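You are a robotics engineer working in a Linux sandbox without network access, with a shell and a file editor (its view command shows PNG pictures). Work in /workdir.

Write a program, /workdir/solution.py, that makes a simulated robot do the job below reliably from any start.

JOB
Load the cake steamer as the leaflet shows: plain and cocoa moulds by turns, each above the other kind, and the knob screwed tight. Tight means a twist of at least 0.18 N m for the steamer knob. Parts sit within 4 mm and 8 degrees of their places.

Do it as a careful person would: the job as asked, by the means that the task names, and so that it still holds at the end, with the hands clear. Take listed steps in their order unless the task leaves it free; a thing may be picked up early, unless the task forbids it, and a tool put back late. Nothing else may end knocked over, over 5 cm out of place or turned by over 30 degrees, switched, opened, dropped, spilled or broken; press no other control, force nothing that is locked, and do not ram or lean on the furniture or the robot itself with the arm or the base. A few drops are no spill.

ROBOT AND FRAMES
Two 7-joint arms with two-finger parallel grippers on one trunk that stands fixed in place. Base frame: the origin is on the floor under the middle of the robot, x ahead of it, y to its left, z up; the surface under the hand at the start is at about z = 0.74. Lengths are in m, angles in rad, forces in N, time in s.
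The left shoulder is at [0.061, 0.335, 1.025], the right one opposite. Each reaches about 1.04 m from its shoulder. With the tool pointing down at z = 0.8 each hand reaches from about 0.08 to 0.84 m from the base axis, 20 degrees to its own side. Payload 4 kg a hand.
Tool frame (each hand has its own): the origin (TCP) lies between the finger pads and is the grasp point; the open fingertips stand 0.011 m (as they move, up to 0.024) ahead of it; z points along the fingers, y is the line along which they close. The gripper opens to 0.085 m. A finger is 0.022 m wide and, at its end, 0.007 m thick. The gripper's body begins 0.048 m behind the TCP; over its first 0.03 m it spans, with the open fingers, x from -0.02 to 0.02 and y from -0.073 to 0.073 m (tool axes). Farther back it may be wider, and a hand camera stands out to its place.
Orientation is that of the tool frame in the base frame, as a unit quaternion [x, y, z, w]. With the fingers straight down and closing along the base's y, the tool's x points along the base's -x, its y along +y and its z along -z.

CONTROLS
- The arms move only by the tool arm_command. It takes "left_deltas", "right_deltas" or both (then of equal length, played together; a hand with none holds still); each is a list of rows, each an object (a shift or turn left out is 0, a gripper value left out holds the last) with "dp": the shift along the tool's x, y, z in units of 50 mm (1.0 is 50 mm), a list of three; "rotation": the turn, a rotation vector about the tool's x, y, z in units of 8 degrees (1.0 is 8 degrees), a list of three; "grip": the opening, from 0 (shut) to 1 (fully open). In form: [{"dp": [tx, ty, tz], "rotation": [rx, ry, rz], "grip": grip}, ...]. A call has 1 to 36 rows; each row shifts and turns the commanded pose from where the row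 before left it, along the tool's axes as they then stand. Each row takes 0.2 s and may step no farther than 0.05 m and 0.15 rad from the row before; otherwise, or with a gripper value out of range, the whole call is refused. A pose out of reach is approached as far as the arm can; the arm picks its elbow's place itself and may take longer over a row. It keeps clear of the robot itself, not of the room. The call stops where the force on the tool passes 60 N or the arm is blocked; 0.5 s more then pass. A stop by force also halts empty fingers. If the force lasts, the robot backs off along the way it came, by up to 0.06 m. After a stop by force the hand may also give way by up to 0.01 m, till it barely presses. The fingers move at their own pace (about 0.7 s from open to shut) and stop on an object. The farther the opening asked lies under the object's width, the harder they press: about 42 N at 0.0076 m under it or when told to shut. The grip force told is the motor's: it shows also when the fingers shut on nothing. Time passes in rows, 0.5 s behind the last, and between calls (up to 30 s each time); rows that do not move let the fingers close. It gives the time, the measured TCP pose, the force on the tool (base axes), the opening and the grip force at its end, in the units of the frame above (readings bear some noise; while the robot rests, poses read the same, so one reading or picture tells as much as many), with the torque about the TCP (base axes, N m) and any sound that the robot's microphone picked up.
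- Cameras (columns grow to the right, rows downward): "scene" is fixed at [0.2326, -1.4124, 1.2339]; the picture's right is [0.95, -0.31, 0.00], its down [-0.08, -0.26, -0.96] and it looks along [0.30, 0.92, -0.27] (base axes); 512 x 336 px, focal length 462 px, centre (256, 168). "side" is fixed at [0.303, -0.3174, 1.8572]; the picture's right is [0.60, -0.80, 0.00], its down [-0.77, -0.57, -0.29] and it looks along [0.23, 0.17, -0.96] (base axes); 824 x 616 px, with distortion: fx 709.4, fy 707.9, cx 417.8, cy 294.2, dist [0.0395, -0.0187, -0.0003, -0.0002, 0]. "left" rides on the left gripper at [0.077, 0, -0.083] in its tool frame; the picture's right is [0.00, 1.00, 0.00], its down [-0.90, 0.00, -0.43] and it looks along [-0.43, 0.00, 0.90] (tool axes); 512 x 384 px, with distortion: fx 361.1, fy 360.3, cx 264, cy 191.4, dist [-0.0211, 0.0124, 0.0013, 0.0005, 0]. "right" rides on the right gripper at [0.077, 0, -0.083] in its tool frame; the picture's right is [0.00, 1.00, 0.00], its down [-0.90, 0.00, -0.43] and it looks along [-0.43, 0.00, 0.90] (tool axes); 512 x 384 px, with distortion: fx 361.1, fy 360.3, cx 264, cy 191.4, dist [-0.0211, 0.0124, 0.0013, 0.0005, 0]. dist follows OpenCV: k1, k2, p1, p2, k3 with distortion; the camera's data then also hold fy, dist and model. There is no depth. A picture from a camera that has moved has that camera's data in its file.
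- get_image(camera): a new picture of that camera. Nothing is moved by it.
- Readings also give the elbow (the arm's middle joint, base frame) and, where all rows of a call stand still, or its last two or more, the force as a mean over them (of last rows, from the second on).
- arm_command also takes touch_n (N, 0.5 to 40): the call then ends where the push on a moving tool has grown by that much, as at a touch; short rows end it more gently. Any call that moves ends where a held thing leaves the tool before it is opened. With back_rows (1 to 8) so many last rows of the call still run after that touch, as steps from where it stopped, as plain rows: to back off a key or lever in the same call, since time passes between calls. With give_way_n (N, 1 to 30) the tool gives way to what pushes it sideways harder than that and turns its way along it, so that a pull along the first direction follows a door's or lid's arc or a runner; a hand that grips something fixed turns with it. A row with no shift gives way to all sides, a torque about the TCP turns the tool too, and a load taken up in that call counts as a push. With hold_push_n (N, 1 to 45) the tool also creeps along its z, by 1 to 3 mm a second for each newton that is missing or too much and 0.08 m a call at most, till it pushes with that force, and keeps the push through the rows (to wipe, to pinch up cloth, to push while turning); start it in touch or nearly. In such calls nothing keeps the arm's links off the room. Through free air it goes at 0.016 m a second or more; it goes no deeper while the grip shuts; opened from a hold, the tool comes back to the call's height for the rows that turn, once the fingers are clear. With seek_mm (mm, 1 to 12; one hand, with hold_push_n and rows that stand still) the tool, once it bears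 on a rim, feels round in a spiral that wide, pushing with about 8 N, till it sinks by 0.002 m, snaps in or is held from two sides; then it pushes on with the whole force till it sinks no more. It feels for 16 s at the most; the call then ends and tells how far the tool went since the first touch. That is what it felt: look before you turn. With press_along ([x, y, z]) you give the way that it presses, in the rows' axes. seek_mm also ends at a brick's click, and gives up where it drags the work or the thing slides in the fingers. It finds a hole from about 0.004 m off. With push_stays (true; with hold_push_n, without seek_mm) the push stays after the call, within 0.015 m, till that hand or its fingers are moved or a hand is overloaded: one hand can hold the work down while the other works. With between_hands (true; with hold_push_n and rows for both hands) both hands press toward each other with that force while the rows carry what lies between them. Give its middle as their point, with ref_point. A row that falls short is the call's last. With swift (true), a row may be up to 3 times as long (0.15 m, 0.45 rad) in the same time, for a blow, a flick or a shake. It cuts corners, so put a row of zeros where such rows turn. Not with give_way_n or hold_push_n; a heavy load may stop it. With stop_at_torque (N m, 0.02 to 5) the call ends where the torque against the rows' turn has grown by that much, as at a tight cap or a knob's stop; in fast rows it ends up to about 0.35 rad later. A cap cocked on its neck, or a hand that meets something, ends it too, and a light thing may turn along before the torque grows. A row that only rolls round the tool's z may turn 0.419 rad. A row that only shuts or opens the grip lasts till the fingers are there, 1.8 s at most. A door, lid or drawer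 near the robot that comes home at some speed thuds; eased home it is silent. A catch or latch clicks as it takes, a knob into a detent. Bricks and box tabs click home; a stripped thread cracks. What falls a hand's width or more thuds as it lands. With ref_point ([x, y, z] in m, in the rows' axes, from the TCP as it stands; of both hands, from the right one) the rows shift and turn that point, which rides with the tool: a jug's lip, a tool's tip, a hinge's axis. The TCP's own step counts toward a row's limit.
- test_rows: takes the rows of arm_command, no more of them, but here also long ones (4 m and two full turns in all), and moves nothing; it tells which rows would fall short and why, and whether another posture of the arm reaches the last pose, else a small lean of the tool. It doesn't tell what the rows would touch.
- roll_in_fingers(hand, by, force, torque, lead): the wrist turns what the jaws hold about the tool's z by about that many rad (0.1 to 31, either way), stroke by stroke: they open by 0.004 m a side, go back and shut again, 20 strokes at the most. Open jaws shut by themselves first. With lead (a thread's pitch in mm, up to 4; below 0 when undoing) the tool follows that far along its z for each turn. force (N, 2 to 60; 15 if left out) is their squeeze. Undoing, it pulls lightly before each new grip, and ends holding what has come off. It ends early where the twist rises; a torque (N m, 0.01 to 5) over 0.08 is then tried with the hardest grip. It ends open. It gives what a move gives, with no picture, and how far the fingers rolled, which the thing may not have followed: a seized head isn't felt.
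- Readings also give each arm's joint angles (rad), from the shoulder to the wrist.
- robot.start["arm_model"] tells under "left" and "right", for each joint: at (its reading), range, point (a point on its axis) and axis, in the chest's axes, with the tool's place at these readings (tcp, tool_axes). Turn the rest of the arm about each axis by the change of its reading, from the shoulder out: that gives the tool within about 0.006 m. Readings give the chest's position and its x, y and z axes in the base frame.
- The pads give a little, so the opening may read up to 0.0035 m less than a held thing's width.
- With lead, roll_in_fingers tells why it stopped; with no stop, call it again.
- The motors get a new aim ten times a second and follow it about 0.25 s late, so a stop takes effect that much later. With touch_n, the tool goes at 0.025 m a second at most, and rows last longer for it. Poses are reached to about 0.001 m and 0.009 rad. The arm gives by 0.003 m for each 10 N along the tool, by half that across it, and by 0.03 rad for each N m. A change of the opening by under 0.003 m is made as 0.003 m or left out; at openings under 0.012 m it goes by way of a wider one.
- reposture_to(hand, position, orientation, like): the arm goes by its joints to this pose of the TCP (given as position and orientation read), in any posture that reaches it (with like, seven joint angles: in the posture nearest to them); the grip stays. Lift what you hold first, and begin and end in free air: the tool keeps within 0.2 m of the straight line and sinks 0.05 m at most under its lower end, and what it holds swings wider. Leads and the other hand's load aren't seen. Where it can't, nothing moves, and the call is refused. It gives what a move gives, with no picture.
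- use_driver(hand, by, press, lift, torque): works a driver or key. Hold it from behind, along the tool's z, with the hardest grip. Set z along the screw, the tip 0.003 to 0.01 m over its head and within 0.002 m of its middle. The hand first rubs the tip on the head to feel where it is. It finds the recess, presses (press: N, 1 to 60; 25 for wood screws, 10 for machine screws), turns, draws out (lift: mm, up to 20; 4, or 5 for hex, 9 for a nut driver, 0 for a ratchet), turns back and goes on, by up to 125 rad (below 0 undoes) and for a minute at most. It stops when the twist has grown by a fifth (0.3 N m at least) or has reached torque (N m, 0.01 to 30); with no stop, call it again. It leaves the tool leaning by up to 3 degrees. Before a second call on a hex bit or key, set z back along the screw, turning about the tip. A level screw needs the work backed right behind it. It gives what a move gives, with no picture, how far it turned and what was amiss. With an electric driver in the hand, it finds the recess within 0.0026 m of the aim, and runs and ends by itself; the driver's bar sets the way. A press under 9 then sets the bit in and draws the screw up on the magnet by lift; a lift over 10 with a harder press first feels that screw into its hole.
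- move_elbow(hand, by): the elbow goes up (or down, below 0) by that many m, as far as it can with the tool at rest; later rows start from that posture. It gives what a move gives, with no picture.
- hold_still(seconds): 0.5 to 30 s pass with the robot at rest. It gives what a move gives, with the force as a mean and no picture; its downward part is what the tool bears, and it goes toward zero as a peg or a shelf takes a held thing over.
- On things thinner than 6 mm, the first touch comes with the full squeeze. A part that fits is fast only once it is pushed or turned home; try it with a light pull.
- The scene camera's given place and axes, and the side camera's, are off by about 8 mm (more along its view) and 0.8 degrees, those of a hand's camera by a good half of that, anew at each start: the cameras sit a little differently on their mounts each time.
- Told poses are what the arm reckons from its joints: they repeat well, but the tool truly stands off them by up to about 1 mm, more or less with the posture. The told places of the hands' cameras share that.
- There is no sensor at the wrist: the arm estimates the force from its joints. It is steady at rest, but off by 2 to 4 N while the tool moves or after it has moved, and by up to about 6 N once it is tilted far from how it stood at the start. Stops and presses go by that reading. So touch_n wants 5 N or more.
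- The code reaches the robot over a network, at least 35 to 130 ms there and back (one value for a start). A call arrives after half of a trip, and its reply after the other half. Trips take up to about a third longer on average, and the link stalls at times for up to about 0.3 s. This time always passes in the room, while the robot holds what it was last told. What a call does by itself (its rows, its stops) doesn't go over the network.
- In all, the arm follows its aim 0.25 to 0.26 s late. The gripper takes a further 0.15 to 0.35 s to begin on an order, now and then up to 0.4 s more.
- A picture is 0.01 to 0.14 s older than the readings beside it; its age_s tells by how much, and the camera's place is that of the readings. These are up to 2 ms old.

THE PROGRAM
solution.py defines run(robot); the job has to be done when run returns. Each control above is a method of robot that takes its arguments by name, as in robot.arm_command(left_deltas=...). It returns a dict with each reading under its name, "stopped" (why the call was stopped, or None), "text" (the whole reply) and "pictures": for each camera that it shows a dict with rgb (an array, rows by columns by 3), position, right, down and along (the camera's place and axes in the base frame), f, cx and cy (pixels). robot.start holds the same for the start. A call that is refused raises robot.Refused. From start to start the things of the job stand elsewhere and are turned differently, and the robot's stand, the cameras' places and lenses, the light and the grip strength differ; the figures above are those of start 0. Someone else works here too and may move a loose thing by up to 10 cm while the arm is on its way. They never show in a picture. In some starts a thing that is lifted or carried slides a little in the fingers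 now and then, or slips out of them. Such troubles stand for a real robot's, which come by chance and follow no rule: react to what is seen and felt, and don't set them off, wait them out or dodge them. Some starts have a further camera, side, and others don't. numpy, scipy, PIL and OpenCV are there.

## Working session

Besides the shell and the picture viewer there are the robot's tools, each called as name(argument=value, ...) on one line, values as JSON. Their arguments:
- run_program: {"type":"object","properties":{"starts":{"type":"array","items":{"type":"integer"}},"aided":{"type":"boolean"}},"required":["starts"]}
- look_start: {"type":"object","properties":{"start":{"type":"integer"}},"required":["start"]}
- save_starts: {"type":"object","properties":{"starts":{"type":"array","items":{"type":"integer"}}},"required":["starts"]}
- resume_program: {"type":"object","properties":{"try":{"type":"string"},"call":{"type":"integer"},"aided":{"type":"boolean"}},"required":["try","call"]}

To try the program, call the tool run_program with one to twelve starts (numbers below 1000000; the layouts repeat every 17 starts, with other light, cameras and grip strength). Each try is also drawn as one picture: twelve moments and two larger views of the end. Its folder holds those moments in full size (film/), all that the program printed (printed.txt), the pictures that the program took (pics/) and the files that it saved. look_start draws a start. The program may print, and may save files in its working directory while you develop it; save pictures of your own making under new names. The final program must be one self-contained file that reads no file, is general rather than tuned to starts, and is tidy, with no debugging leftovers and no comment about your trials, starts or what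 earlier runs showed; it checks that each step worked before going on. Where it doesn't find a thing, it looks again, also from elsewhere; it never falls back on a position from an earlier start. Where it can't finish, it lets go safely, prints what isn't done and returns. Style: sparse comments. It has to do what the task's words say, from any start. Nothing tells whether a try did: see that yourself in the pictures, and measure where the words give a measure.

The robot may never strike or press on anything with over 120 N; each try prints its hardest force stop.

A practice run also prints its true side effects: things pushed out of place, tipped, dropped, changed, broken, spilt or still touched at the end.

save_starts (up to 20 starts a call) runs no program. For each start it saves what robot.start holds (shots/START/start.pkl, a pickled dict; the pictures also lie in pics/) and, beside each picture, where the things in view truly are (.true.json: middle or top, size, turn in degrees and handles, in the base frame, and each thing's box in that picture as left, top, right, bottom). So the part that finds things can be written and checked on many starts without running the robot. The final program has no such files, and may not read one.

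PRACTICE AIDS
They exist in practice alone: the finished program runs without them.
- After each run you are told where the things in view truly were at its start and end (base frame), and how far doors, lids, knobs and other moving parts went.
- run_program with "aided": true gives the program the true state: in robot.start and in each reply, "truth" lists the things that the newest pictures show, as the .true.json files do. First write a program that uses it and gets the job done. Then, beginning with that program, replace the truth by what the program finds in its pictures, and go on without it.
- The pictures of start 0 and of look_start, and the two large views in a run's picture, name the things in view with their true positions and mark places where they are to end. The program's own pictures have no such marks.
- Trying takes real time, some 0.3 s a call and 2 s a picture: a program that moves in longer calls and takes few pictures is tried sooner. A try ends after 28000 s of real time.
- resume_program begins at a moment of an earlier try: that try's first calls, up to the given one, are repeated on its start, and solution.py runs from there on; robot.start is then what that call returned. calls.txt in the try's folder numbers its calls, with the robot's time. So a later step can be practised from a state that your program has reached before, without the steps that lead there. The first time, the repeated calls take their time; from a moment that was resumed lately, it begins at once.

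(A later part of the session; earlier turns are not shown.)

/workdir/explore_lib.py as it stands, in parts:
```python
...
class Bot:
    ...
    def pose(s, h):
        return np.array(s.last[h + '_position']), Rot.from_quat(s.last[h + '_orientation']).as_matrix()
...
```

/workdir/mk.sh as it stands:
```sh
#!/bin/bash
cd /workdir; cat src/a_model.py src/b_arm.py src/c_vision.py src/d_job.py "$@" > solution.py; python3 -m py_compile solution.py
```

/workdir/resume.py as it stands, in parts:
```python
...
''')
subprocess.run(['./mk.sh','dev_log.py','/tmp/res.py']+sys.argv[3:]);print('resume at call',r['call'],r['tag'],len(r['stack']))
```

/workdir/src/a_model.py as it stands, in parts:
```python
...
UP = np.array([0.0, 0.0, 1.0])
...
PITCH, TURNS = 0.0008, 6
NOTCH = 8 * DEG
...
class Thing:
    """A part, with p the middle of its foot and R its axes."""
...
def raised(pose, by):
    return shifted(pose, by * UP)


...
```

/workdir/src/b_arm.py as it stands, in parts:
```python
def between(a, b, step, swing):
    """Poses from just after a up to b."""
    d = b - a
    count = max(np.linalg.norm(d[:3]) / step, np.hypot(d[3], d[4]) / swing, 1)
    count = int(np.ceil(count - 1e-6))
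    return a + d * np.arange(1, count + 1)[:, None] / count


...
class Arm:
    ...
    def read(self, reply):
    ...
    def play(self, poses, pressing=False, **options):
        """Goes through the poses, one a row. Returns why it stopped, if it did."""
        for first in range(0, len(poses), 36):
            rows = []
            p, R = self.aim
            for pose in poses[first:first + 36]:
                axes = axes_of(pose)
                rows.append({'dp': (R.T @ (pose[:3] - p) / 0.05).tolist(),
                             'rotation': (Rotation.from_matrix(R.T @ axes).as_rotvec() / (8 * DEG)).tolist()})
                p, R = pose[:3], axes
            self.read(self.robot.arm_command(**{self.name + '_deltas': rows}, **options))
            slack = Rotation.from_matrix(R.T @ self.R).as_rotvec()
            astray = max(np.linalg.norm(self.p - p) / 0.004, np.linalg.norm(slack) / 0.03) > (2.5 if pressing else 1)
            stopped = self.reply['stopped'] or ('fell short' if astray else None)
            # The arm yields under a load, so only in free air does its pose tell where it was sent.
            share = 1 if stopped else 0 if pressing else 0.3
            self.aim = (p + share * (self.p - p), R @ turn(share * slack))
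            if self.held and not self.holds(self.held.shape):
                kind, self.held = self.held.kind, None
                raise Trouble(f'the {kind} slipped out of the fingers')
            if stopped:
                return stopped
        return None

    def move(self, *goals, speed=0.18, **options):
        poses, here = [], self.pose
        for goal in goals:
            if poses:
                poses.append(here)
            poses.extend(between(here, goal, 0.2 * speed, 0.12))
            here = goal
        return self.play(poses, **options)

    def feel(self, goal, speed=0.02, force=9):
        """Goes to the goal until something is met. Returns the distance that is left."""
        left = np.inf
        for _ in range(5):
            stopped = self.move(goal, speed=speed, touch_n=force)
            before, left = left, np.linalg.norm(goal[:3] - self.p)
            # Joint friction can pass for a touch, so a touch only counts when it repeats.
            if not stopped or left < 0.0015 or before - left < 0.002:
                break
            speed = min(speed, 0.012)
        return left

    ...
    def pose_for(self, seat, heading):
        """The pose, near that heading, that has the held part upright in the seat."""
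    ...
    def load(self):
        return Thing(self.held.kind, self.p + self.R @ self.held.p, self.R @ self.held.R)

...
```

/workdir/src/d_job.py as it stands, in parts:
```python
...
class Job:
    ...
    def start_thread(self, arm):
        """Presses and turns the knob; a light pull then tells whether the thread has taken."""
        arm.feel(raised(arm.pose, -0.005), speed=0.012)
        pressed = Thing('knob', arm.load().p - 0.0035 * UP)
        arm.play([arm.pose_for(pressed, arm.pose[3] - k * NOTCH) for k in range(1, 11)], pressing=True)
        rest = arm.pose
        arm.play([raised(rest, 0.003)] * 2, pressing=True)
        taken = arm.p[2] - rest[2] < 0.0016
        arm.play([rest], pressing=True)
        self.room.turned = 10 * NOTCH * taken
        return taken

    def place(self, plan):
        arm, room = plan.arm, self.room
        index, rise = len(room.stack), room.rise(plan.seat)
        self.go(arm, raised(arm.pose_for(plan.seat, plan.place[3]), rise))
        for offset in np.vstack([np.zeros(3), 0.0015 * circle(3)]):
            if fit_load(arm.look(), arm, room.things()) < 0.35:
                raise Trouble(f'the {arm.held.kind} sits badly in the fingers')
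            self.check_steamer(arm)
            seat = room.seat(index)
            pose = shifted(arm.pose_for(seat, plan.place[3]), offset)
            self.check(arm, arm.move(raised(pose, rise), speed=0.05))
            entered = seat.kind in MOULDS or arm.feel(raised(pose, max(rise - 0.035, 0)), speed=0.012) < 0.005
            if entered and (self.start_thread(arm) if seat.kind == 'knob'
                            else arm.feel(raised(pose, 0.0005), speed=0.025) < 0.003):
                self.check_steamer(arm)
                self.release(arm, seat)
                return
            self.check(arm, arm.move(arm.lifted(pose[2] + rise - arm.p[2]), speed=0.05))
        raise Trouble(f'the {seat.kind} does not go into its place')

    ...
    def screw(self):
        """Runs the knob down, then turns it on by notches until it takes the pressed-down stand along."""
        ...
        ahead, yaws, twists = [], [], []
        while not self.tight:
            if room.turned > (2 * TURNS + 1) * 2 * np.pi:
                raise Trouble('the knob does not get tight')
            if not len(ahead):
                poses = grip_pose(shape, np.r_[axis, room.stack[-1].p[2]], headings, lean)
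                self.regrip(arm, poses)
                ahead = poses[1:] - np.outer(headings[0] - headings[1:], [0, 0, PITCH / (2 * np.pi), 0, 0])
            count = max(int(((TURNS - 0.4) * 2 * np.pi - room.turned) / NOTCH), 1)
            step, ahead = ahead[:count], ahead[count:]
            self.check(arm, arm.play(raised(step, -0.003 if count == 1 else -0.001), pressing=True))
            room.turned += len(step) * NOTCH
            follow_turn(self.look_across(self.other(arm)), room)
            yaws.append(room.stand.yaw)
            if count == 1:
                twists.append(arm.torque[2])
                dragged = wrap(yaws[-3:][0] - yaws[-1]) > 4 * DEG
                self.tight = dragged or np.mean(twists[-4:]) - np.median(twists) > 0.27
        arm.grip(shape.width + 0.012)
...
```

```bash
cd /workdir && cut -c1-230 runs/022_start0/dev.txt
```

```text
[4 t503 x1]   stack 0.99/212 stand err [-1.2  0.1  0.3] tilt 0.0/0 yaw -1.7 | sleeve err [-1.2  0.2  0.5] tilt 0.0/0 s=0.91/98
[4 t503 x1] == 13 knob right cost 0.19 lean -10 h -240->-220
[7 t508 x2]   refind 0.74 moved [-0.9  0.   0.1] knob err [-1.4  1.5 -0.4] tilt 0.0/0
[10 t513 x2]   feel left 0.4 F [-0.1 -0.2  1.9]
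[14 t518 x3]   load 0.68/0.61 knob err [-1.2  0.9 -0.8] tilt 0.3/0 moved [-0.1  0.1  0.5] w 0.0318 prior  err [-1.1  0.9 -0.3] tilt 0.3/0
[16 t525 x4]   stack 0.81/198 stand err [-1.   0.4 -0.2] tilt 0.0/0 yaw -2.0 | sleeve err [-0.9  0.4 -0.2] tilt 0.0/0 s=0.71/63
[18 t528 x4]   feel left 1.3 F [0.9 1.2 1. ]
[20 t530 x4]   feel left 5.0 F [-2.  -0.7 14.2]
[23 t535 x4]   thread True [(0.9578, 14.2), (0.9573, 17.4), (0.9573, 9.7), (0.9573, 13.9)]
[24 t535 x5]   stack 0.80/199 stand err [-1.   0.5  0.2] tilt 0.0/0 yaw -1.2 | sleeve err [-0.7  0.4  0.5] tilt 0.0/0 s=0.80/41
[26 t537 x5] TROUBLE the right hand stopped on its way: fell short
[26 t537 x5] TAKE STOCK
[30 t552 x6]   stack 0.95/144 stand err [-1.2  1.2  0.7] tilt 0.0/0 yaw -0.7 | sleeve err [-1.1  1.6  0.6] tilt 0.0/0 s=0.25/63
[32 t554 x7]   stack 0.99/227 stand err [-1.  -0.2  0. ] tilt 0.0/0 yaw -0.7 | knob err [-1.  -0.  -1.1] tilt 0.0/0 s=0.72/60
[34 t555 x8]   stack 0.99/227 stand err [-0.8 -0.4  0.6] tilt 0.0/0 yaw -0.7 | knob err [-0.8 -0.3 -0.6] tilt 0.0/0 s=0.68/60
[37 t563 x8]   feel left 0.6 F [ 0.7 -2.4  0.9]
[43 t580 x9]   turned 1.02 yaw 3.0 stand err [-0.4 -0.2  0.5] tilt 0.0/0 yaw -1.0 (np.float64(0.9556), [2.0, 3.0, -0.0], np.float64(-0.08)) [(4.0, [0.645, -0.144, 0.834]), (-78.0, [0.645, -0.144, 0.932])]
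[49 t599 x10]   turned 1.82 yaw 2.9 stand err [-1.3  0.1  0.1] tilt 0.0/0 yaw -1.1 (np.float64(0.9556), [2.0, 2.0, 3.0], np.float64(-0.15)) [(4.0, [0.645, -0.144, 0.834]), (-6.0, [0.645, -0.144, 0.931])]
[55 t618 x11]   turned 2.62 yaw 3.2 stand err [-1.2  0.3  0.1] tilt 0.0/0 yaw -0.8 (np.float64(0.9536), [0.0, 1.0, -2.0], np.float64(-0.13)) [(4.0, [0.645, -0.144, 0.834]), (66.0, [0.645, -0.144, 0.93])]
[61 t638 x12]   turned 3.42 yaw 2.8 stand err [-1.3  0.1  0. ] tilt 0.0/0 yaw -1.2 (np.float64(0.9534), [3.0, -4.0, 2.0], np.float64(-0.11)) [(4.0, [0.645, -0.144, 0.834]), (138.0, [0.645, -0.144, 0.929])]
[67 t658 x13]   turned 4.22 yaw 3.0 stand err [-1.3  0.1 -0. ] tilt 0.0/0 yaw -1.0 (np.float64(0.9525), [3.0, 2.0, -0.0], np.float64(-0.14)) [(4.0, [0.645, -0.144, 0.834]), (-150.0, [0.645, -0.144, 0.929])]
[73 t678 x14]   turned 5.02 yaw 3.0 stand err [-1.3 -0.1  0. ] tilt 0.0/0 yaw -1.0 (np.float64(0.9517), [2.0, -3.0, -1.0], np.float64(-0.26)) [(4.0, [0.645, -0.144, 0.834]), (-78.0, [0.645, -0.144, 0.928])]
[79 t698 x15]   turned 5.60 yaw 2.9 stand err [-1.3 -0.3 -0. ] tilt 0.0/0 yaw -1.1 (np.float64(0.9502), [3.0, 2.0, -1.0], np.float64(-0.2)) [(4.0, [0.645, -0.144, 0.834]), (74.0, [0.645, -0.145, 0.927])]
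[81 t699 x16]   turned 5.62 yaw 2.5 stand err [-1.3 -0.3 -0.1] tilt 0.0/0 yaw -1.5 (np.float64(0.9502), [0.0, 1.0, -2.0], np.float64(-0.18)) [(4.0, [0.645, -0.144, 0.834]), (66.0, [0.645, -0.144, 0.927])]
[83 t702 x17]   turned 5.64 yaw 3.0 stand err [-1.4 -0.  -0. ] tilt 0.0/0 yaw -1.0 (np.float64(0.9501), [1.0, 2.0, 0.0], np.float64(-0.27)) [(4.0, [0.645, -0.144, 0.834]), (58.0, [0.645, -0.144, 0.927])]
[85 t703 x18]   turned 5.67 yaw 3.0 stand err [-1.3 -0.2 -0.1] tilt 0.0/0 yaw -1.0 (np.float64(0.9501), [0.0, 1.0, 0.0], np.float64(-0.16)) [(4.0, [0.645, -0.144, 0.834]), (50.0, [0.645, -0.144, 0.927])]
[87 t704 x19]   turned 5.69 yaw 3.2 stand err [-1.4 -0.1 -0.1] tilt 0.0/0 yaw -0.8 (np.float64(0.9501), [-0.0, -0.0, 4.0], np.float64(-0.17)) [(4.0, [0.645, -0.144, 0.834]), (42.0, [0.645, -0.144, 0.927])]
[89 t706 x20]   turned 5.71 yaw 2.9 stand err [-1.4 -0.3 -0.1] tilt 0.0/0 yaw -1.1 (np.float64(0.95), [-0.0, 1.0, 2.0], np.float64(-0.25)) [(4.0, [0.645, -0.144, 0.834]), (34.0, [0.645, -0.144, 0.927])]
[91 t707 x21]   turned 5.73 yaw 3.1 stand err [-1.3 -0.3 -0.1] tilt 0.0/0 yaw -0.9 (np.float64(0.95), [0.0, -0.0, 3.0], np.float64(-0.19)) [(4.0, [0.645, -0.144, 0.834]), (26.0, [0.645, -0.144, 0.927])]
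[93 t709 x22]   turned 5.76 yaw 3.2 stand err [-1.3 -0.2 -0.1] tilt 0.0/0 yaw -0.8 (np.float64(0.95), [2.0, -1.0, 4.0], np.float64(-0.3)) [(4.0, [0.645, -0.144, 0.834]), (18.0, [0.645, -0.145, 0.927])]
[95 t710 x23]   turned 5.78 yaw 3.1 stand err [-1.3  0.7 -0. ] tilt 0.0/0 yaw -0.9 (np.float64(0.95), [1.0, 0.0, 2.0], np.float64(-0.26)) [(4.0, [0.645, -0.145, 0.834]), (10.0, [0.645, -0.145, 0.927])]
[97 t712 x24]   turned 5.80 yaw 3.0 stand err [-1.4  0.6 -0.1] tilt 0.0/0 yaw -1.0 (np.float64(0.9499), [3.0, 2.0, 4.0], np.float64(-0.17)) [(4.0, [0.645, -0.145, 0.834]), (2.0, [0.645, -0.145, 0.927])]
[99 t713 x25]   turned 5.82 yaw 2.9 stand err [-1.4  0.8 -0. ] tilt 0.0/0 yaw -1.1 (np.float64(0.9499), [2.0, 2.0, 3.0], np.float64(-0.16)) [(4.0, [0.645, -0.145, 0.834]), (-6.0, [0.645, -0.145, 0.927])]
[105 t726 x26]   turned 5.84 yaw 2.9 stand err [-1.4  0.9  0. ] tilt 0.0/0 yaw -1.1 (np.float64(0.952), [-0.0, 0.0, 3.0], np.float64(-0.12)) [(4.0, [0.645, -0.145, 0.834]), (-14.0, [0.645, -0.145, 0.927])]
[107 t728 x27]   turned 5.87 yaw 2.8 stand err [-1.4  0.7 -0. ] tilt 0.0/0 yaw -1.2 (np.float64(0.9519), [0.0, -2.0, 5.0], np.float64(-0.1)) [(4.0, [0.645, -0.145, 0.834]), (-22.0, [0.645, -0.145, 0.927])]
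[109 t729 x28]   turned 5.89 yaw 2.5 stand err [-1.4  0.8  0. ] tilt 0.0/0 yaw -1.5 (np.float64(0.9519), [-0.0, 1.0, 2.0], np.float64(-0.21)) [(4.0, [0.645, -0.145, 0.834]), (-30.0, [0.645, -0.145, 0.927])]
[111 t730 x29]   turned 5.91 yaw 2.7 stand err [-1.5  0.7 -0.1] tilt 0.0/0 yaw -1.3 (np.float64(0.9519), [-0.0, -1.0, 5.0], np.float64(-0.21)) [(4.0, [0.645, -0.145, 0.834]), (-38.0, [0.645, -0.145, 0.927])]
[113 t732 x30]   turned 5.93 yaw 2.3 stand err [-1.4  0.4 -0.3] tilt 0.0/0 yaw -1.7 (np.float64(0.9518), [1.0, -1.0, 2.0], np.float64(-0.08)) [(4.0, [0.645, -0.145, 0.834]), (-46.0, [0.645, -0.145, 0.927])]
[115 t733 x31]   turned 5.96 yaw 2.8 stand err [-1.4  0.7 -0.2] tilt 0.0/0 yaw -1.2 (np.float64(0.9518), [-0.0, -3.0, 5.0], np.float64(-0.23)) [(4.0, [0.645, -0.145, 0.834]), (-54.0, [0.645, -0.145, 0.927])]
[117 t735 x32]   turned 5.98 yaw 3.0 stand err [-1.4  0.7 -0.2] tilt 0.0/0 yaw -1.0 (np.float64(0.9517), [-1.0, -1.0, 4.0], np.float64(-0.06)) [(4.0, [0.645, -0.145, 0.834]), (-63.0, [0.645, -0.145, 0.927])]
[119 t736 x33]   turned 6.00 yaw 2.8 stand err [-1.4  0.6 -0.2] tilt 0.0/0 yaw -1.2 (np.float64(0.9517), [-1.0, -1.0, 2.0], np.float64(0.0)) [(4.0, [0.645, -0.145, 0.834]), (-70.0, [0.645, -0.145, 0.927])]
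[121 t738 x34]   turned 6.02 yaw 2.2 stand err [-1.3  0.7 -0.1] tilt 0.0/0 yaw -1.8 (np.float64(0.9516), [0.0, 0.0, 4.0], np.float64(0.07)) [(4.0, [0.645, -0.145, 0.834]), (-78.0, [0.645, -0.145, 0.927])]
[123 t739 x35]   turned 6.04 yaw 2.9 stand err [-1.3  1.  -0.1] tilt 0.0/0 yaw -1.1 (np.float64(0.9516), [-1.0, -2.0, 2.0], np.float64(0.1)) [(4.0, [0.645, -0.145, 0.834]), (-86.0, [0.645, -0.145, 0.927])]
[125 t740 x36]   turned 6.07 yaw 2.7 stand err [-1.3  0.9 -0.1] tilt 0.0/0 yaw -1.3 (np.float64(0.9516), [-2.0, -1.0, 5.0], np.float64(0.21)) [(4.0, [0.645, -0.145, 0.834]), (-94.0, [0.645, -0.145, 0.927])]
[127 t742 x37]   turned 6.09 yaw -0.1 stand err [-1.1  0.8 -0.1] tilt 0.0/0 yaw -1.1 (np.float64(0.9515), [1.0, -2.0, 4.0], np.float64(0.26)) [(1.0, [0.645, -0.145, 0.834]), (-102.0, [0.645, -0.145, 0.927])]
[133 t755 x38]   stack 0.99/226 stand err [-0.7  0.8  0.2] tilt 0.0/0 yaw -1.1 | knob err [-0.6  0.9  0.5] tilt 0.0/0 s=0.83/59
[134 t758 x38] end, real 635 cpu 22
```

View /workdir/runs/022_start0/film.png

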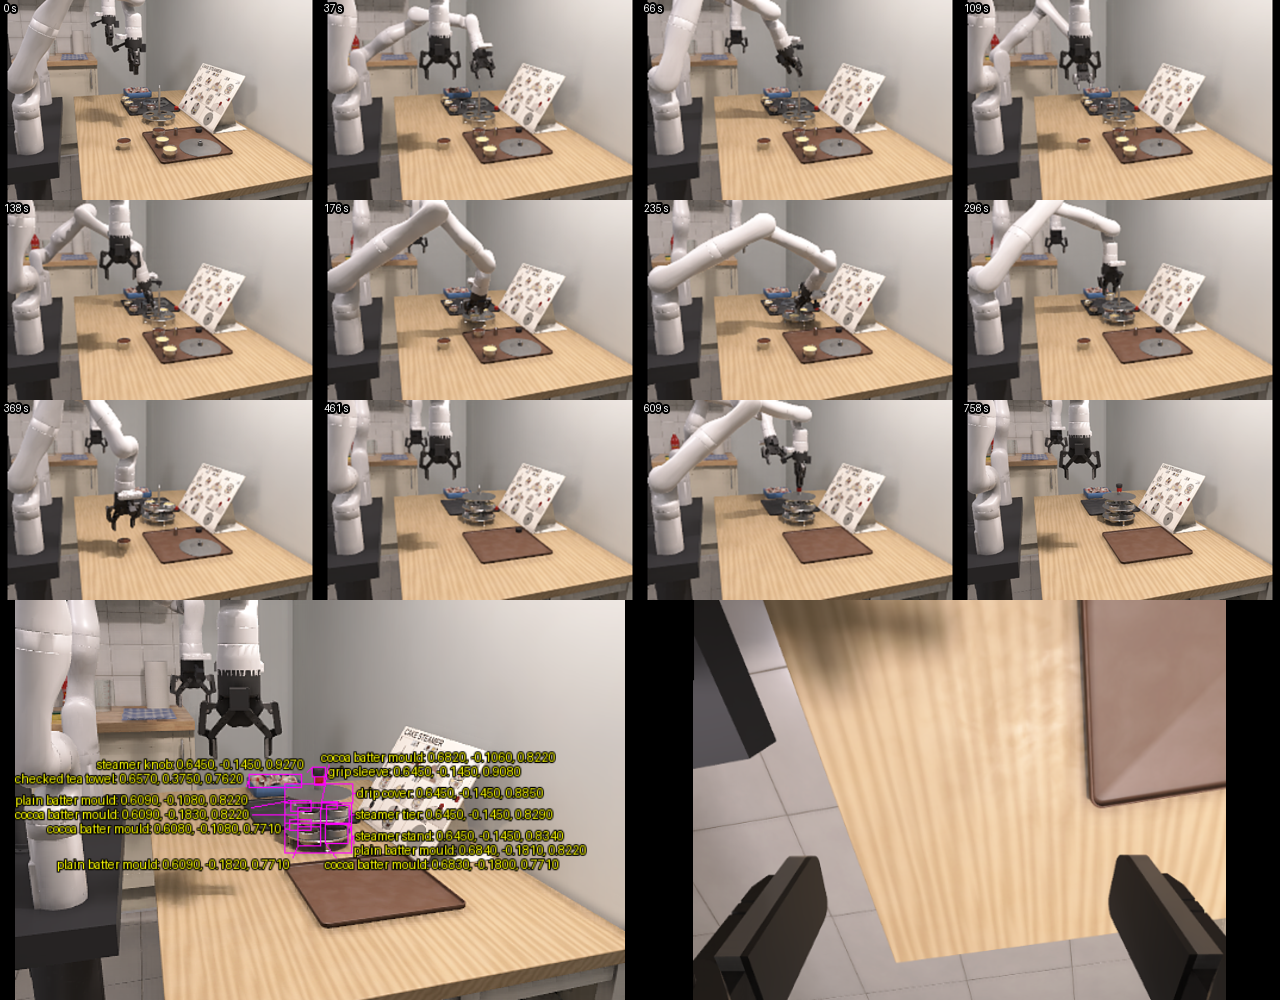

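```bash
cd /workdir && python3 - <<'E'
import pickle,numpy as np
L=pickle.load(open('runs/022_start0/log.pkl','rb'))
for i in range(16,27):
    k,kw,r=L[i]
    if k!='arm_command': continue
    rows=kw['right_deltas'] if 'right_deltas' in kw else None
    if rows: print(i+1,len(rows),'dz tool mm',round(sum(q.get('dp',[0,0,0])[2] for q in rows)*50,1),r['right_position'],r['right_contact_force'],r.get('right_mean force'),r['stopped'],{a:b for a,b in kw.items() if 'deltas' not in a})
print(L[19][2]['text'][:600])
for run in('021_start0','021_start4','021_start2','021_start3'):
    L=pickle.load(open(f'runs/{run}/log.pkl','rb'))
    print({r['stopped'] for k,kw,r in L if r.get('stopped')})
E
grep -o "stopped in row[^\[]*" runs/015_start0/printed.txt | head -2; grep -rho "stopped[^\n]*commanded[^\n]*" runs/00[3-9]*/printed.txt | sort | uniq -c | head -5
```

```text
17 1 dz tool mm -0.7 [0.6435, -0.1432, 0.9717] [0.7, -3.3, 0.1] None None {}
18 6 dz tool mm 13.9 [0.6428, -0.1421, 0.9578] [0.9, 1.2, 1.0] None None {'touch_n': 9}
19 3 dz tool mm 4.8 [0.6428, -0.1421, 0.9578] [0.0, -0.3, 7.8] None None {'touch_n': 9}
20 3 dz tool mm 4.9 [0.6428, -0.1421, 0.9578] [-2.0, -0.7, 14.2] None None {'touch_n': 9}
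21 10 dz tool mm 3.5 [0.6446, -0.1419, 0.9573] [-0.8, 1.5, 17.4] None None {}
22 2 dz tool mm -6.0 [0.6446, -0.142, 0.9573] [-2.0, 0.6, 9.7] None None {}
23 1 dz tool mm 3.0 [0.6446, -0.142, 0.9573] [-2.8, 0.2, 13.9] None None {}
25 1 dz tool mm 0 [0.6446, -0.142, 0.9573] [0.5, 0.3, -0.2] [0.37, 0.55, -0.01] None {}
26 1 dz tool mm -14.0 [0.6439, -0.1429, 0.9611] [0.8, -0.5, -0.1] None None {}
t: 530.4
left_position: [0.5808, 0.0853, 1.0154]
left_orientation: [0.587, 0.767, -0.159, 0.205]
left_contact_force: [-0.1, 3.8, -0.6]
left_torque: [-0.6, 0.1, -0.19]
left_grip_width: 0.0851
left_gripper_force: 0.0
left_joint angles: [0.63, 0.55, 0.717, 1.47, -0.922, 1.237, -1.529]
left_elbow: [0.2451, 0.2041, 1.3811]
right_position: [0.6428, -0.1421, 0.9578]
right_orientation: [0.936, -0.34, 0.084, 0.03]
right_contact_force: [-2.0, -0.7, 14.2]
right_torque: [-0.13, 0.34, -0.15]
right_grip_width: 0.0318
right_gripper_force: 41.3
right_joint angles: [0.504, 0.731, 0.243, 1.093, -0.009, 1.239, -
set()
set()
set()
set()
stopped in row 2 (right hand): the torque grew by the amount asked; the commanded pose is 
stopped in row 9 (right hand): the torque grew by the amount asked; the commanded pose is 
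```

```bash
cd /workdir && cat > ed.py <<'E'
A,B,C,D,L='src/a_model.py','src/b_arm.py','src/c_vision.py','src/d_job.py','dev_log.py'
def sub(f,a,b,n=1):
    s=open(f).read();assert s.count(a)>=1,(f,a);assert n==0 or s.count(a)==n,(f,a,s.count(a));open(f,'w').write(s.replace(a,b))
E
python3 - <<'E'
from ed import *
sub(B,"""            astray = max(np.linalg.norm(self.p - p) / 0.004, np.linalg.norm(slack) / 0.03) > (2.5 if pressing else 1)
""","""            astray = not pressing and (np.linalg.norm(self.p - p) > 0.004 or np.linalg.norm(slack) > 0.03)
""")
sub(B,"""        return self.play(poses, **options)

    def feel""","""        stopped = self.play(poses, **options)
        if stopped == 'fell short' and np.linalg.norm(self.p - here[:3]) < 0.015 and np.linalg.norm(self.force) < 5:
            stopped = self.play(between(self.pose, here, 0.01, 0.12), **options)
        return stopped

    def feel""")
sub(B,"self.move(goal, speed=speed, touch_n=force)","self.move(goal, speed=speed, pressing=True, touch_n=force)")
sub(D,"""        arm.feel(raised(arm.pose, -0.005), speed=0.012)
        pressed = Thing('knob', arm.load().p - 0.0035 * UP)
        arm.play([arm.pose_for(pressed, arm.pose[3] - k * NOTCH) for k in range(1, 11)], pressing=True)
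        rest = arm.pose
        arm.play([raised(rest, 0.003)] * 2, pressing=True)
        taken = arm.p[2] - rest[2] < 0.0016
""","""        for _ in range(2):
            arm.feel(raised(arm.pose, -0.005), speed=0.012)
            pressed = Thing('knob', arm.load().p - 0.004 * UP)
            arm.play([arm.pose_for(pressed, arm.pose[3] - k * NOTCH) for k in range(1, 6)], pressing=True)
        rest = arm.pose
        arm.play([raised(rest, 0.0035)] * 2, pressing=True)
        taken = arm.p[2] - rest[2] < 0.0018
""")
sub(D,"max(rise - 0.035, 0)), speed=0.012) < 0.005","max(rise - 0.035, 0)), speed=0.012) < 0.008")
sub(D,"-0.003 if count == 1 else -0.001","-0.004 if count == 1 else -0.0015")
sub(D,"(TURNS - 0.4)","(TURNS - 0.3)")
E
./mk.sh dev_log.py
```

```text
(no output)
```

run_program(starts=[1,2,3,4,5,6,7,8], aided=true)

```text
start 1: the program ran to its end; ended at 716 s after 419 calls; force stops 0; side effects: none; picture: runs/023_start1/film.png
truly, at the start (base frame, m): steamer stand middle [0.685, -0.036, 0.834], turned 85.0 degrees; steamer tier middle [0.767, 0.305, 0.753], turned -90.0 degrees; drip cover middle [0.767, -0.335, 0.757], turned -90.0 degrees; spacer tube middle [0.756, 0.131, 0.761], turned 102.0 degrees; spacer tube middle [0.762, -0.212, 0.761], turned 99.0 degrees; grip sleeve middle [0.827, 0.165, 0.754], turned -90.0 degrees; plain batter mould middle [0.616, 0.281, 0.76], turned -93.0 degrees; cocoa batter mould middle [0.588, 0.174, 0.76], turned -29.0 degrees; cocoa batter mould middle [0.683, 0.176, 0.76], turned 11.0 degrees; plain batter mould middle [0.615, 0.355, 0.76], turned -90.0 degrees; cocoa batter mould middle [0.7, -0.198, 0.76], turned -90.0 degrees; plain batter mould middle [0.615, -0.385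, 0.76], turned -90.0 degrees; plain batter mould middle [0.602, -0.312, 0.76], turned -163.0 degrees; cocoa batter mould middle [0.519, -0.175, 0.756], turned -47.0 degrees; steamer knob middle [0.834, -0.077, 0.749], turned -69.0 degrees; brown baking tray middle [0.715, -0.29, 0.746], turned -90.0 degrees
truly, at the end (base frame, m): steamer stand middle [0.686, -0.037, 0.834], turned 85.0 degrees; steamer tier middle [0.686, -0.037, 0.829], turned -95.0 degrees; drip cover middle [0.686, -0.037, 0.885], turned -89.0 degrees; spacer tube middle [0.686, -0.038, 0.855], turned 102.0 degrees; spacer tube middle [0.685, -0.037, 0.803], turned 98.0 degrees; grip sleeve middle [0.686, -0.038, 0.908], turned -91.0 degrees; plain batter mould middle [0.652, 0.002, 0.823], turned -93.0 degrees; cocoa batter mould middle [0.719, -0.076, 0.771], turned -35.0 degrees; cocoa batter mould middle [0.725, -0.003, 0.822], turned 11.0 degrees; plain batter mould middle [0.725, -0.004, 0.771], turned -90.0 degrees; cocoa batter mould middle [0.653, 0.003, 0.771], turned -90.0 degrees; plain batter mould middle [0.721, -0.077, 0.822], turned -80.0 degrees; plain batter mould middle [0.645, -0.07, 0.771], turned -163.0 degrees; cocoa batter mould middle [0.647, -0.071, 0.822], turned -47.0 degrees; steamer knob middle [0.686, -0.037, 0.933], turned -20.0 degrees; checked tea towel middle [0.707, 0.524, 0.762], its own corners [[0.624, 0.596, 0.745], [0.624, 0.463, 0.745], [0.78, 0.456, 0.78], [0.75, 0.596, 0.746]], 21% lying open
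Stopped: the right hand has no clear way.
Not done: screwing the knob tight

start 2: the program ran to its end; ended at 1079 s after 621 calls; force stops 0; side effects: none; picture: runs/023_start2/film.png
truly, at the start (base frame, m): steamer stand middle [0.622, -0.062, 0.834], turned 81.0 degrees; steamer tier middle [0.656, 0.275, 0.753], turned -91.0 degrees; drip cover middle [0.667, -0.385, 0.757], turned -90.0 degrees; spacer tube middle [0.669, 0.123, 0.761], turned 114.0 degrees; spacer tube middle [0.673, -0.218, 0.761], turned 160.0 degrees; grip sleeve middle [0.73, 0.14, 0.754], turned -96.0 degrees; plain batter mould middle [0.503, 0.239, 0.76], turned -91.0 degrees; cocoa batter mould middle [0.501, 0.149, 0.76], turned -91.0 degrees; cocoa batter mould middle [0.586, 0.14, 0.76], turned -91.0 degrees; plain batter mould middle [0.495, 0.313, 0.76], turned 162.0 degrees; cocoa batter mould middle [0.609, -0.227, 0.76], turned -122.0 degrees; plain batter mould middle [0.515, -0.435, 0.76], turned -90.0 degrees; plain batter mould middle [0.534, -0.326, 0.76], turned -85.0 degrees; cocoa batter mould middle [0.379, -0.242, 0.756], turned -1.0 degrees; steamer knob middle [0.727, -0.245, 0.753], turned -90.0 degrees; black baking tray middle [0.603, 0.232, 0.746], turned -91.0 degrees
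truly, at the end (base frame, m): steamer stand middle [0.624, -0.063, 0.834], turned 81.0 degrees; steamer tier middle [0.624, -0.063, 0.829], turned 171.0 degrees; drip cover middle [0.625, -0.063, 0.885], turned -91.0 degrees; spacer tube middle [0.625, -0.063, 0.855], turned 114.0 degrees; spacer tube middle [0.625, -0.063, 0.803], turned 158.0 degrees; grip sleeve middle [0.625, -0.063, 0.908], turned -94.0 degrees; plain batter mould middle [0.666, -0.032, 0.771], turned -91.0 degrees; cocoa batter mould middle [0.583, -0.094, 0.822], turned -90.0 degrees; cocoa batter mould middle [0.594, -0.02, 0.771], turned -111.0 degrees; plain batter mould middle [0.594, -0.02, 0.822], turned 165.0 degrees; cocoa batter mould middle [0.656, -0.106, 0.771], turned -122.0 degrees; plain batter mould middle [0.581, -0.093, 0.771], turned -90.0 degrees; plain batter mould middle [0.656, -0.106, 0.822], turned -76.0 degrees; cocoa batter mould middle [0.667, -0.033, 0.822], turned -102.0 degrees; steamer knob middle [0.624, -0.063, 0.927], turned -116.0 degrees; checked tea towel middle [0.607, 0.475, 0.762], its own corners [[0.524, 0.546, 0.745], [0.524, 0.414, 0.745], [0.679, 0.406, 0.78], [0.649, 0.546, 0.746]], 21% lying open

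start 3: the program ran to its end; ended at 973 s after 534 calls; force stops 0; side effects: none; picture: runs/023_start3/film.png
truly, at the start (base frame, m): steamer stand middle [0.651, -0.077, 0.834], turned 81.0 degrees; steamer tier middle [0.667, 0.255, 0.753], turned -90.0 degrees; drip cover middle [0.667, -0.385, 0.757], turned -90.0 degrees; spacer tube middle [0.665, 0.104, 0.761], turned -57.0 degrees; spacer tube middle [0.67, -0.245, 0.761], turned -90.0 degrees; grip sleeve middle [0.727, 0.1, 0.754], turned -179.0 degrees; plain batter mould middle [0.515, 0.215, 0.76], turned -90.0 degrees; cocoa batter mould middle [0.5, 0.095, 0.76], turned -170.0 degrees; cocoa batter mould middle [0.597, 0.092, 0.76], turned -113.0 degrees; plain batter mould middle [0.515, 0.305, 0.76], turned -90.0 degrees; cocoa batter mould middle [0.6, -0.248, 0.76], turned -90.0 degrees; plain batter mould middle [0.515, -0.435, 0.76], turned -90.0 degrees; plain batter mould middle [0.528, -0.347, 0.76], turned -36.0 degrees; cocoa batter mould middle [0.407, -0.23, 0.756], turned 110.0 degrees; steamer knob middle [0.739, -0.231, 0.753], turned 147.0 degrees; brown baking tray middle [0.615, -0.34, 0.746], turned -90.0 degrees
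truly, at the end (base frame, m): steamer stand middle [0.651, -0.077, 0.834], turned 81.0 degrees; steamer tier middle [0.651, -0.077, 0.829], turned -99.0 degrees; drip cover middle [0.651, -0.077, 0.885], turned -90.0 degrees; spacer tube middle [0.652, -0.077, 0.855], turned -58.0 degrees; spacer tube middle [0.651, -0.077, 0.803], turned -88.0 degrees; grip sleeve middle [0.652, -0.077, 0.908], turned 178.0 degrees; plain batter mould middle [0.693, -0.046, 0.771], turned -90.0 degrees; cocoa batter mould middle [0.681, -0.118, 0.771], turned -173.0 degrees; cocoa batter mould middle [0.62, -0.035, 0.771], turned -112.0 degrees; plain batter mould middle [0.62, -0.034, 0.822], turned -90.0 degrees; cocoa batter mould middle [0.609, -0.107, 0.822], turned -91.0 degrees; plain batter mould middle [0.608, -0.108, 0.771], turned -90.0 degrees; plain batter mould middle [0.683, -0.119, 0.822], turned -27.0 degrees; cocoa batter mould middle [0.695, -0.047, 0.822], turned 29.0 degrees; steamer knob middle [0.651, -0.077, 0.927], turned 77.0 degrees; checked tea towel middle [0.607, 0.474, 0.762], its own corners [[0.524, 0.546, 0.745], [0.524, 0.413, 0.745], [0.68, 0.406, 0.78], [0.65, 0.546, 0.746]], 21% lying open

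start 4: the program ran to its end; ended at 945 s after 522 calls; force stops 0; side effects: none; picture: runs/023_start4/film.png
truly, at the start (base frame, m): steamer stand middle [0.669, -0.061, 0.834], turned 88.0 degrees; steamer tier middle [0.767, 0.255, 0.753], turned -90.0 degrees; drip cover middle [0.767, -0.385, 0.757], turned -90.0 degrees; spacer tube middle [0.77, 0.115, 0.761], turned -90.0 degrees; spacer tube middle [0.77, -0.245, 0.761], turned -90.0 degrees; grip sleeve middle [0.827, 0.115, 0.754], turned -90.0 degrees; plain batter mould middle [0.593, 0.249, 0.76], turned 91.0 degrees; cocoa batter mould middle [0.625, 0.113, 0.76], turned -71.0 degrees; cocoa batter mould middle [0.7, 0.118, 0.76], turned -90.0 degrees; plain batter mould middle [0.601, 0.331, 0.76], turned -5.0 degrees; cocoa batter mould middle [0.7, -0.248, 0.76], turned -90.0 degrees; plain batter mould middle [0.615, -0.435, 0.76], turned -90.0 degrees; plain batter mould middle [0.615, -0.345, 0.76], turned -90.0 degrees; cocoa batter mould middle [0.464, -0.249, 0.756], turned 55.0 degrees; steamer knob middle [0.837, -0.223, 0.753], turned 156.0 degrees
truly, at the end (base frame, m): steamer stand middle [0.67, -0.062, 0.834], turned 88.0 degrees; steamer tier middle [0.67, -0.063, 0.829], turned -93.0 degrees; drip cover middle [0.67, -0.063, 0.885], turned -90.0 degrees; spacer tube middle [0.67, -0.063, 0.855], turned -89.0 degrees; spacer tube middle [0.67, -0.062, 0.803], turned -89.0 degrees; grip sleeve middle [0.67, -0.063, 0.908], turned -89.0 degrees; plain batter mould middle [0.636, -0.023, 0.822], turned 90.0 degrees; cocoa batter mould middle [0.633, -0.097, 0.822], turned -73.0 degrees; cocoa batter mould middle [0.709, -0.027, 0.822], turned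 -90.0 degrees; plain batter mould middle [0.709, -0.026, 0.771], turned -5.0 degrees; cocoa batter mould middle [0.635, -0.023, 0.771], turned -90.0 degrees; plain batter mould middle [0.706, -0.102, 0.822], turned -61.0 degrees; plain batter mould middle [0.63, -0.098, 0.771], turned -92.0 degrees; steamer knob middle [0.67, -0.062, 0.927], turned 124.0 degrees; checked tea towel middle [0.707, 0.475, 0.762], its own corners [[0.624, 0.546, 0.745], [0.624, 0.414, 0.745], [0.779, 0.406, 0.78], [0.749, 0.546, 0.746]], 21% lying open; small blue tray middle [0.705, 0.475, 0.76], turned -90.0 degrees

start 5: the program ran to its end; ended at 970 s after 526 calls; force stops 0; side effects: none; picture: runs/023_start5/film.png
truly, at the start (base frame, m): steamer stand middle [0.65, -0.001, 0.834], turned -89.0 degrees; steamer tier middle [0.717, 0.305, 0.753], turned -90.0 degrees; drip cover middle [0.717, -0.335, 0.757], turned -90.0 degrees; spacer tube middle [0.728, 0.166, 0.761], turned 83.0 degrees; spacer tube middle [0.72, -0.195, 0.761], turned -90.0 degrees; grip sleeve middle [0.775, 0.134, 0.754], turned -116.0 degrees; plain batter mould middle [0.565, 0.265, 0.76], turned -90.0 degrees; cocoa batter mould middle [0.557, 0.14, 0.76], turned -97.0 degrees; cocoa batter mould middle [0.65, 0.168, 0.76], turned -90.0 degrees; plain batter mould middle [0.56, 0.371, 0.76], turned -59.0 degrees; cocoa batter mould middle [0.65, -0.198, 0.76], turned -90.0 degrees; plain batter mould middle [0.56, -0.41, 0.76], turned -58.0 degrees; plain batter mould middle [0.543, -0.328, 0.76], turned 0.0 degrees; cocoa batter mould middle [0.565, -0.205, 0.76], turned -90.0 degrees; steamer knob middle [0.791, -0.067, 0.749], turned 140.0 degrees; black baking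 tray middle [0.665, 0.26, 0.746], turned -90.0 degrees
truly, at the end (base frame, m): steamer stand middle [0.649, -0.001, 0.834], turned -95.0 degrees; steamer tier middle [0.649, -0.001, 0.829], turned -95.0 degrees; drip cover middle [0.649, -0.001, 0.885], turned -84.0 degrees; spacer tube middle [0.649, -0.002, 0.803], turned 77.0 degrees; spacer tube middle [0.649, -0.001, 0.855], turned -94.0 degrees; grip sleeve middle [0.649, -0.001, 0.908], turned -122.0 degrees; plain batter mould middle [0.689, 0.033, 0.771], turned -95.0 degrees; cocoa batter mould middle [0.69, 0.032, 0.822], turned -92.0 degrees; cocoa batter mould middle [0.615, 0.039, 0.771], turned -95.0 degrees; plain batter mould middle [0.615, 0.039, 0.822], turned -64.0 degrees; cocoa batter mould middle [0.682, -0.041, 0.771], turned -95.0 degrees; plain batter mould middle [0.609, -0.036, 0.771], turned -62.0 degrees; plain batter mould middle [0.684, -0.042, 0.822], turned 15.0 degrees; cocoa batter mould middle [0.61, -0.036, 0.822], turned -95.0 degrees; steamer knob middle [0.649, -0.001, 0.927], turned 107.0 degrees; checked tea towel middle [0.657, 0.524, 0.762], its own corners [[0.574, 0.596, 0.745], [0.574, 0.463, 0.745], [0.73, 0.456, 0.78], [0.7, 0.596, 0.746]], 21% lying open

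start 6: the program ran to its end; ended at 948 s after 586 calls; force stops 0; side effects: none; picture: runs/023_start6/film.png
truly, at the start (base frame, m): steamer stand middle [0.603, -0.083, 0.834], turned 91.0 degrees; steamer tier middle [0.712, 0.269, 0.753], turned -90.0 degrees; drip cover middle [0.708, -0.396, 0.757], turned -90.0 degrees; spacer tube middle [0.704, 0.105, 0.761], turned -173.0 degrees; spacer tube middle [0.712, -0.256, 0.761], turned -90.0 degrees; grip sleeve middle [0.789, -0.083, 0.75], turned 8.0 degrees; plain batter mould middle [0.56, 0.229, 0.76], turned -90.0 degrees; cocoa batter mould middle [0.56, 0.139, 0.76], turned -90.0 degrees; cocoa batter mould middle [0.636, 0.108, 0.76], turned -62.0 degrees; plain batter mould middle [0.56, 0.319, 0.76], turned -90.0 degrees; cocoa batter mould middle [0.642, -0.259, 0.76], turned -90.0 degrees; plain batter mould middle [0.531, -0.446, 0.76], turned -14.0 degrees; plain batter mould middle [0.566, -0.366, 0.76], turned 4.0 degrees; cocoa batter mould middle [0.485, -0.298, 0.756], turned -66.0 degrees; steamer knob middle [0.777, -0.252, 0.753], turned 55.0 degrees; black baking tray middle [0.66, 0.224, 0.746], turned -90.0 degrees
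truly, at the end (base frame, m): steamer stand middle [0.602, -0.083, 0.834], turned 91.0 degrees; steamer tier middle [0.602, -0.083, 0.829], turned -89.0 degrees; drip cover middle [0.602, -0.083, 0.885], turned -88.0 degrees; spacer tube middle [0.602, -0.083, 0.855], turned -173.0 degrees; spacer tube middle [0.601, -0.083, 0.803], turned -90.0 degrees; grip sleeve middle [0.602, -0.083, 0.908], turned 3.0 degrees; plain batter mould middle [0.637, -0.045, 0.771], turned -90.0 degrees; cocoa batter mould middle [0.638, -0.046, 0.822], turned -90.0 degrees; cocoa batter mould middle [0.564, -0.047, 0.771], turned -62.0 degrees; plain batter mould middle [0.564, -0.047, 0.822], turned -90.0 degrees; cocoa batter mould middle [0.638, -0.119, 0.771], turned -90.0 degrees; plain batter mould middle [0.641, -0.12, 0.822], turned -5.0 degrees; plain batter mould middle [0.566, -0.12, 0.771], turned 5.0 degrees; cocoa batter mould middle [0.567, -0.122, 0.822], turned -67.0 degrees; steamer knob middle [0.602, -0.083, 0.933], turned -16.0 degrees; checked tea towel middle [0.657, 0.474, 0.762], its own corners [[0.574, 0.546, 0.745], [0.574, 0.413, 0.745], [0.73, 0.406, 0.78], [0.7, 0.546, 0.746]], 21% lying open
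Stopped: the left hand has no clear way.
Not done: screwing the knob tight

start 7: the program ran to its end; ended at 954 s after 512 calls; force stops 0; side effects: none; picture: runs/023_start7/film.png
truly, at the start (base frame, m): steamer stand middle [0.542, -0.058, 0.834], turned 81.0 degrees; steamer tier middle [0.667, 0.255, 0.753], turned -90.0 degrees; drip cover middle [0.667, -0.385, 0.757], turned -90.0 degrees; spacer tube middle [0.67, 0.115, 0.761], turned -90.0 degrees; spacer tube middle [0.689, -0.263, 0.761], turned 138.0 degrees; grip sleeve middle [0.727, 0.115, 0.754], turned -90.0 degrees; plain batter mould middle [0.515, 0.215, 0.76], turned -90.0 degrees; cocoa batter mould middle [0.525, 0.112, 0.76], turned 21.0 degrees; cocoa batter mould middle [0.615, 0.111, 0.76], turned -163.0 degrees; plain batter mould middle [0.497, 0.32, 0.76], turned 78.0 degrees; cocoa batter mould middle [0.6, -0.248, 0.76], turned -90.0 degrees; plain batter mould middle [0.489, -0.461, 0.76], turned 148.0 degrees; plain batter mould middle [0.515, -0.345, 0.76], turned -90.0 degrees; cocoa batter mould middle [0.359, -0.259, 0.756], turned -87.0 degrees; steamer knob middle [0.727, -0.213, 0.753], turned -26.0 degrees; brown baking tray middle [0.615, -0.34, 0.746], turned -90.0 degrees
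truly, at the end (base frame, m): steamer stand middle [0.544, -0.056, 0.834], turned 77.0 degrees; steamer tier middle [0.544, -0.057, 0.829], turned -103.0 degrees; drip cover middle [0.544, -0.055, 0.885], turned -95.0 degrees; spacer tube middle [0.545, -0.056, 0.855], turned -94.0 degrees; spacer tube middle [0.544, -0.056, 0.803], turned 135.0 degrees; grip sleeve middle [0.545, -0.056, 0.908], turned -100.0 degrees; plain batter mould middle [0.517, -0.011, 0.822], turned -93.0 degrees; cocoa batter mould middle [0.501, -0.084, 0.822], turned 17.0 degrees; cocoa batter mould middle [0.516, -0.011, 0.771], turned -166.0 degrees; plain batter mould middle [0.589, -0.028, 0.771], turned 75.0 degrees; cocoa batter mould middle [0.572, -0.1, 0.771], turned -94.0 degrees; plain batter mould middle [0.501, -0.084, 0.771], turned 145.0 degrees; plain batter mould middle [0.573, -0.102, 0.822], turned -96.0 degrees; cocoa batter mould middle [0.589, -0.028, 0.822], turned -111.0 degrees; steamer knob middle [0.544, -0.056, 0.927], turned -58.0 degrees; checked tea towel middle [0.607, 0.475, 0.762], its own corners [[0.524, 0.546, 0.745], [0.524, 0.414, 0.745], [0.679, 0.406, 0.78], [0.649, 0.546, 0.746]], 21% lying open

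start 8: the program ran to its end; ended at 884 s after 529 calls; force stops 0; side effects: none; picture: runs/023_start8/film.png
truly, at the start (base frame, m): steamer stand middle [0.627, 0.032, 0.834], turned -73.0 degrees; steamer tier middle [0.767, 0.355, 0.753], turned -90.0 degrees; drip cover middle [0.767, -0.285, 0.757], turned -90.0 degrees; spacer tube middle [0.77, 0.215, 0.761], turned -90.0 degrees; spacer tube middle [0.781, -0.131, 0.761], turned -69.0 degrees; grip sleeve middle [0.842, 0.237, 0.754], turned -121.0 degrees; plain batter mould middle [0.593, 0.322, 0.76], turned 108.0 degrees; cocoa batter mould middle [0.615, 0.225, 0.76], turned -90.0 degrees; cocoa batter mould middle [0.7, 0.218, 0.76], turned -90.0 degrees; plain batter mould middle [0.615, 0.405, 0.76], turned -90.0 degrees; cocoa batter mould middle [0.716, -0.149, 0.76], turned 73.0 degrees; plain batter mould middle [0.593, -0.359, 0.76], turned 5.0 degrees; plain batter mould middle [0.615, -0.245, 0.76], turned -90.0 degrees; cocoa batter mould middle [0.499, -0.13, 0.756], turned 52.0 degrees; steamer knob middle [0.827, -0.145, 0.753], turned -90.0 degrees; brown baking tray middle [0.715, -0.24, 0.746], turned -90.0 degrees
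truly, at the end (base frame, m): steamer stand middle [0.627, 0.033, 0.834], turned -73.0 degrees; steamer tier middle [0.627, 0.033, 0.829], turned 17.0 degrees; drip cover middle [0.626, 0.033, 0.885], turned -89.0 degrees; spacer tube middle [0.627, 0.033, 0.855], turned -91.0 degrees; spacer tube middle [0.626, 0.033, 0.803], turned -70.0 degrees; grip sleeve middle [0.627, 0.033, 0.908], turned -121.0 degrees; plain batter mould middle [0.58, 0.058, 0.822], turned 108.0 degrees; cocoa batter mould middle [0.651, 0.079, 0.822], turned -90.0 degrees; cocoa batter mould middle [0.603, -0.014, 0.822], turned -89.0 degrees; plain batter mould middle [0.651, 0.079, 0.771], turned -89.0 degrees; cocoa batter mould middle [0.58, 0.058, 0.771], turned 73.0 degrees; plain batter mould middle [0.603, -0.014, 0.771], turned 6.0 degrees; plain batter mould middle [0.674, 0.009, 0.822], turned -80.0 degrees; cocoa batter mould middle [0.673, 0.009, 0.771], turned 42.0 degrees; steamer knob middle [0.827, -0.145, 0.753], turned -90.0 degrees; checked tea towel middle [0.707, 0.575, 0.762], its own corners [[0.624, 0.646, 0.745], [0.624, 0.514, 0.745], [0.779, 0.506, 0.78], [0.749, 0.646, 0.746]], 21% lying open
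Stopped: the knob is no longer where it was.
Not done: putting in the knob, screwing the knob tight
```

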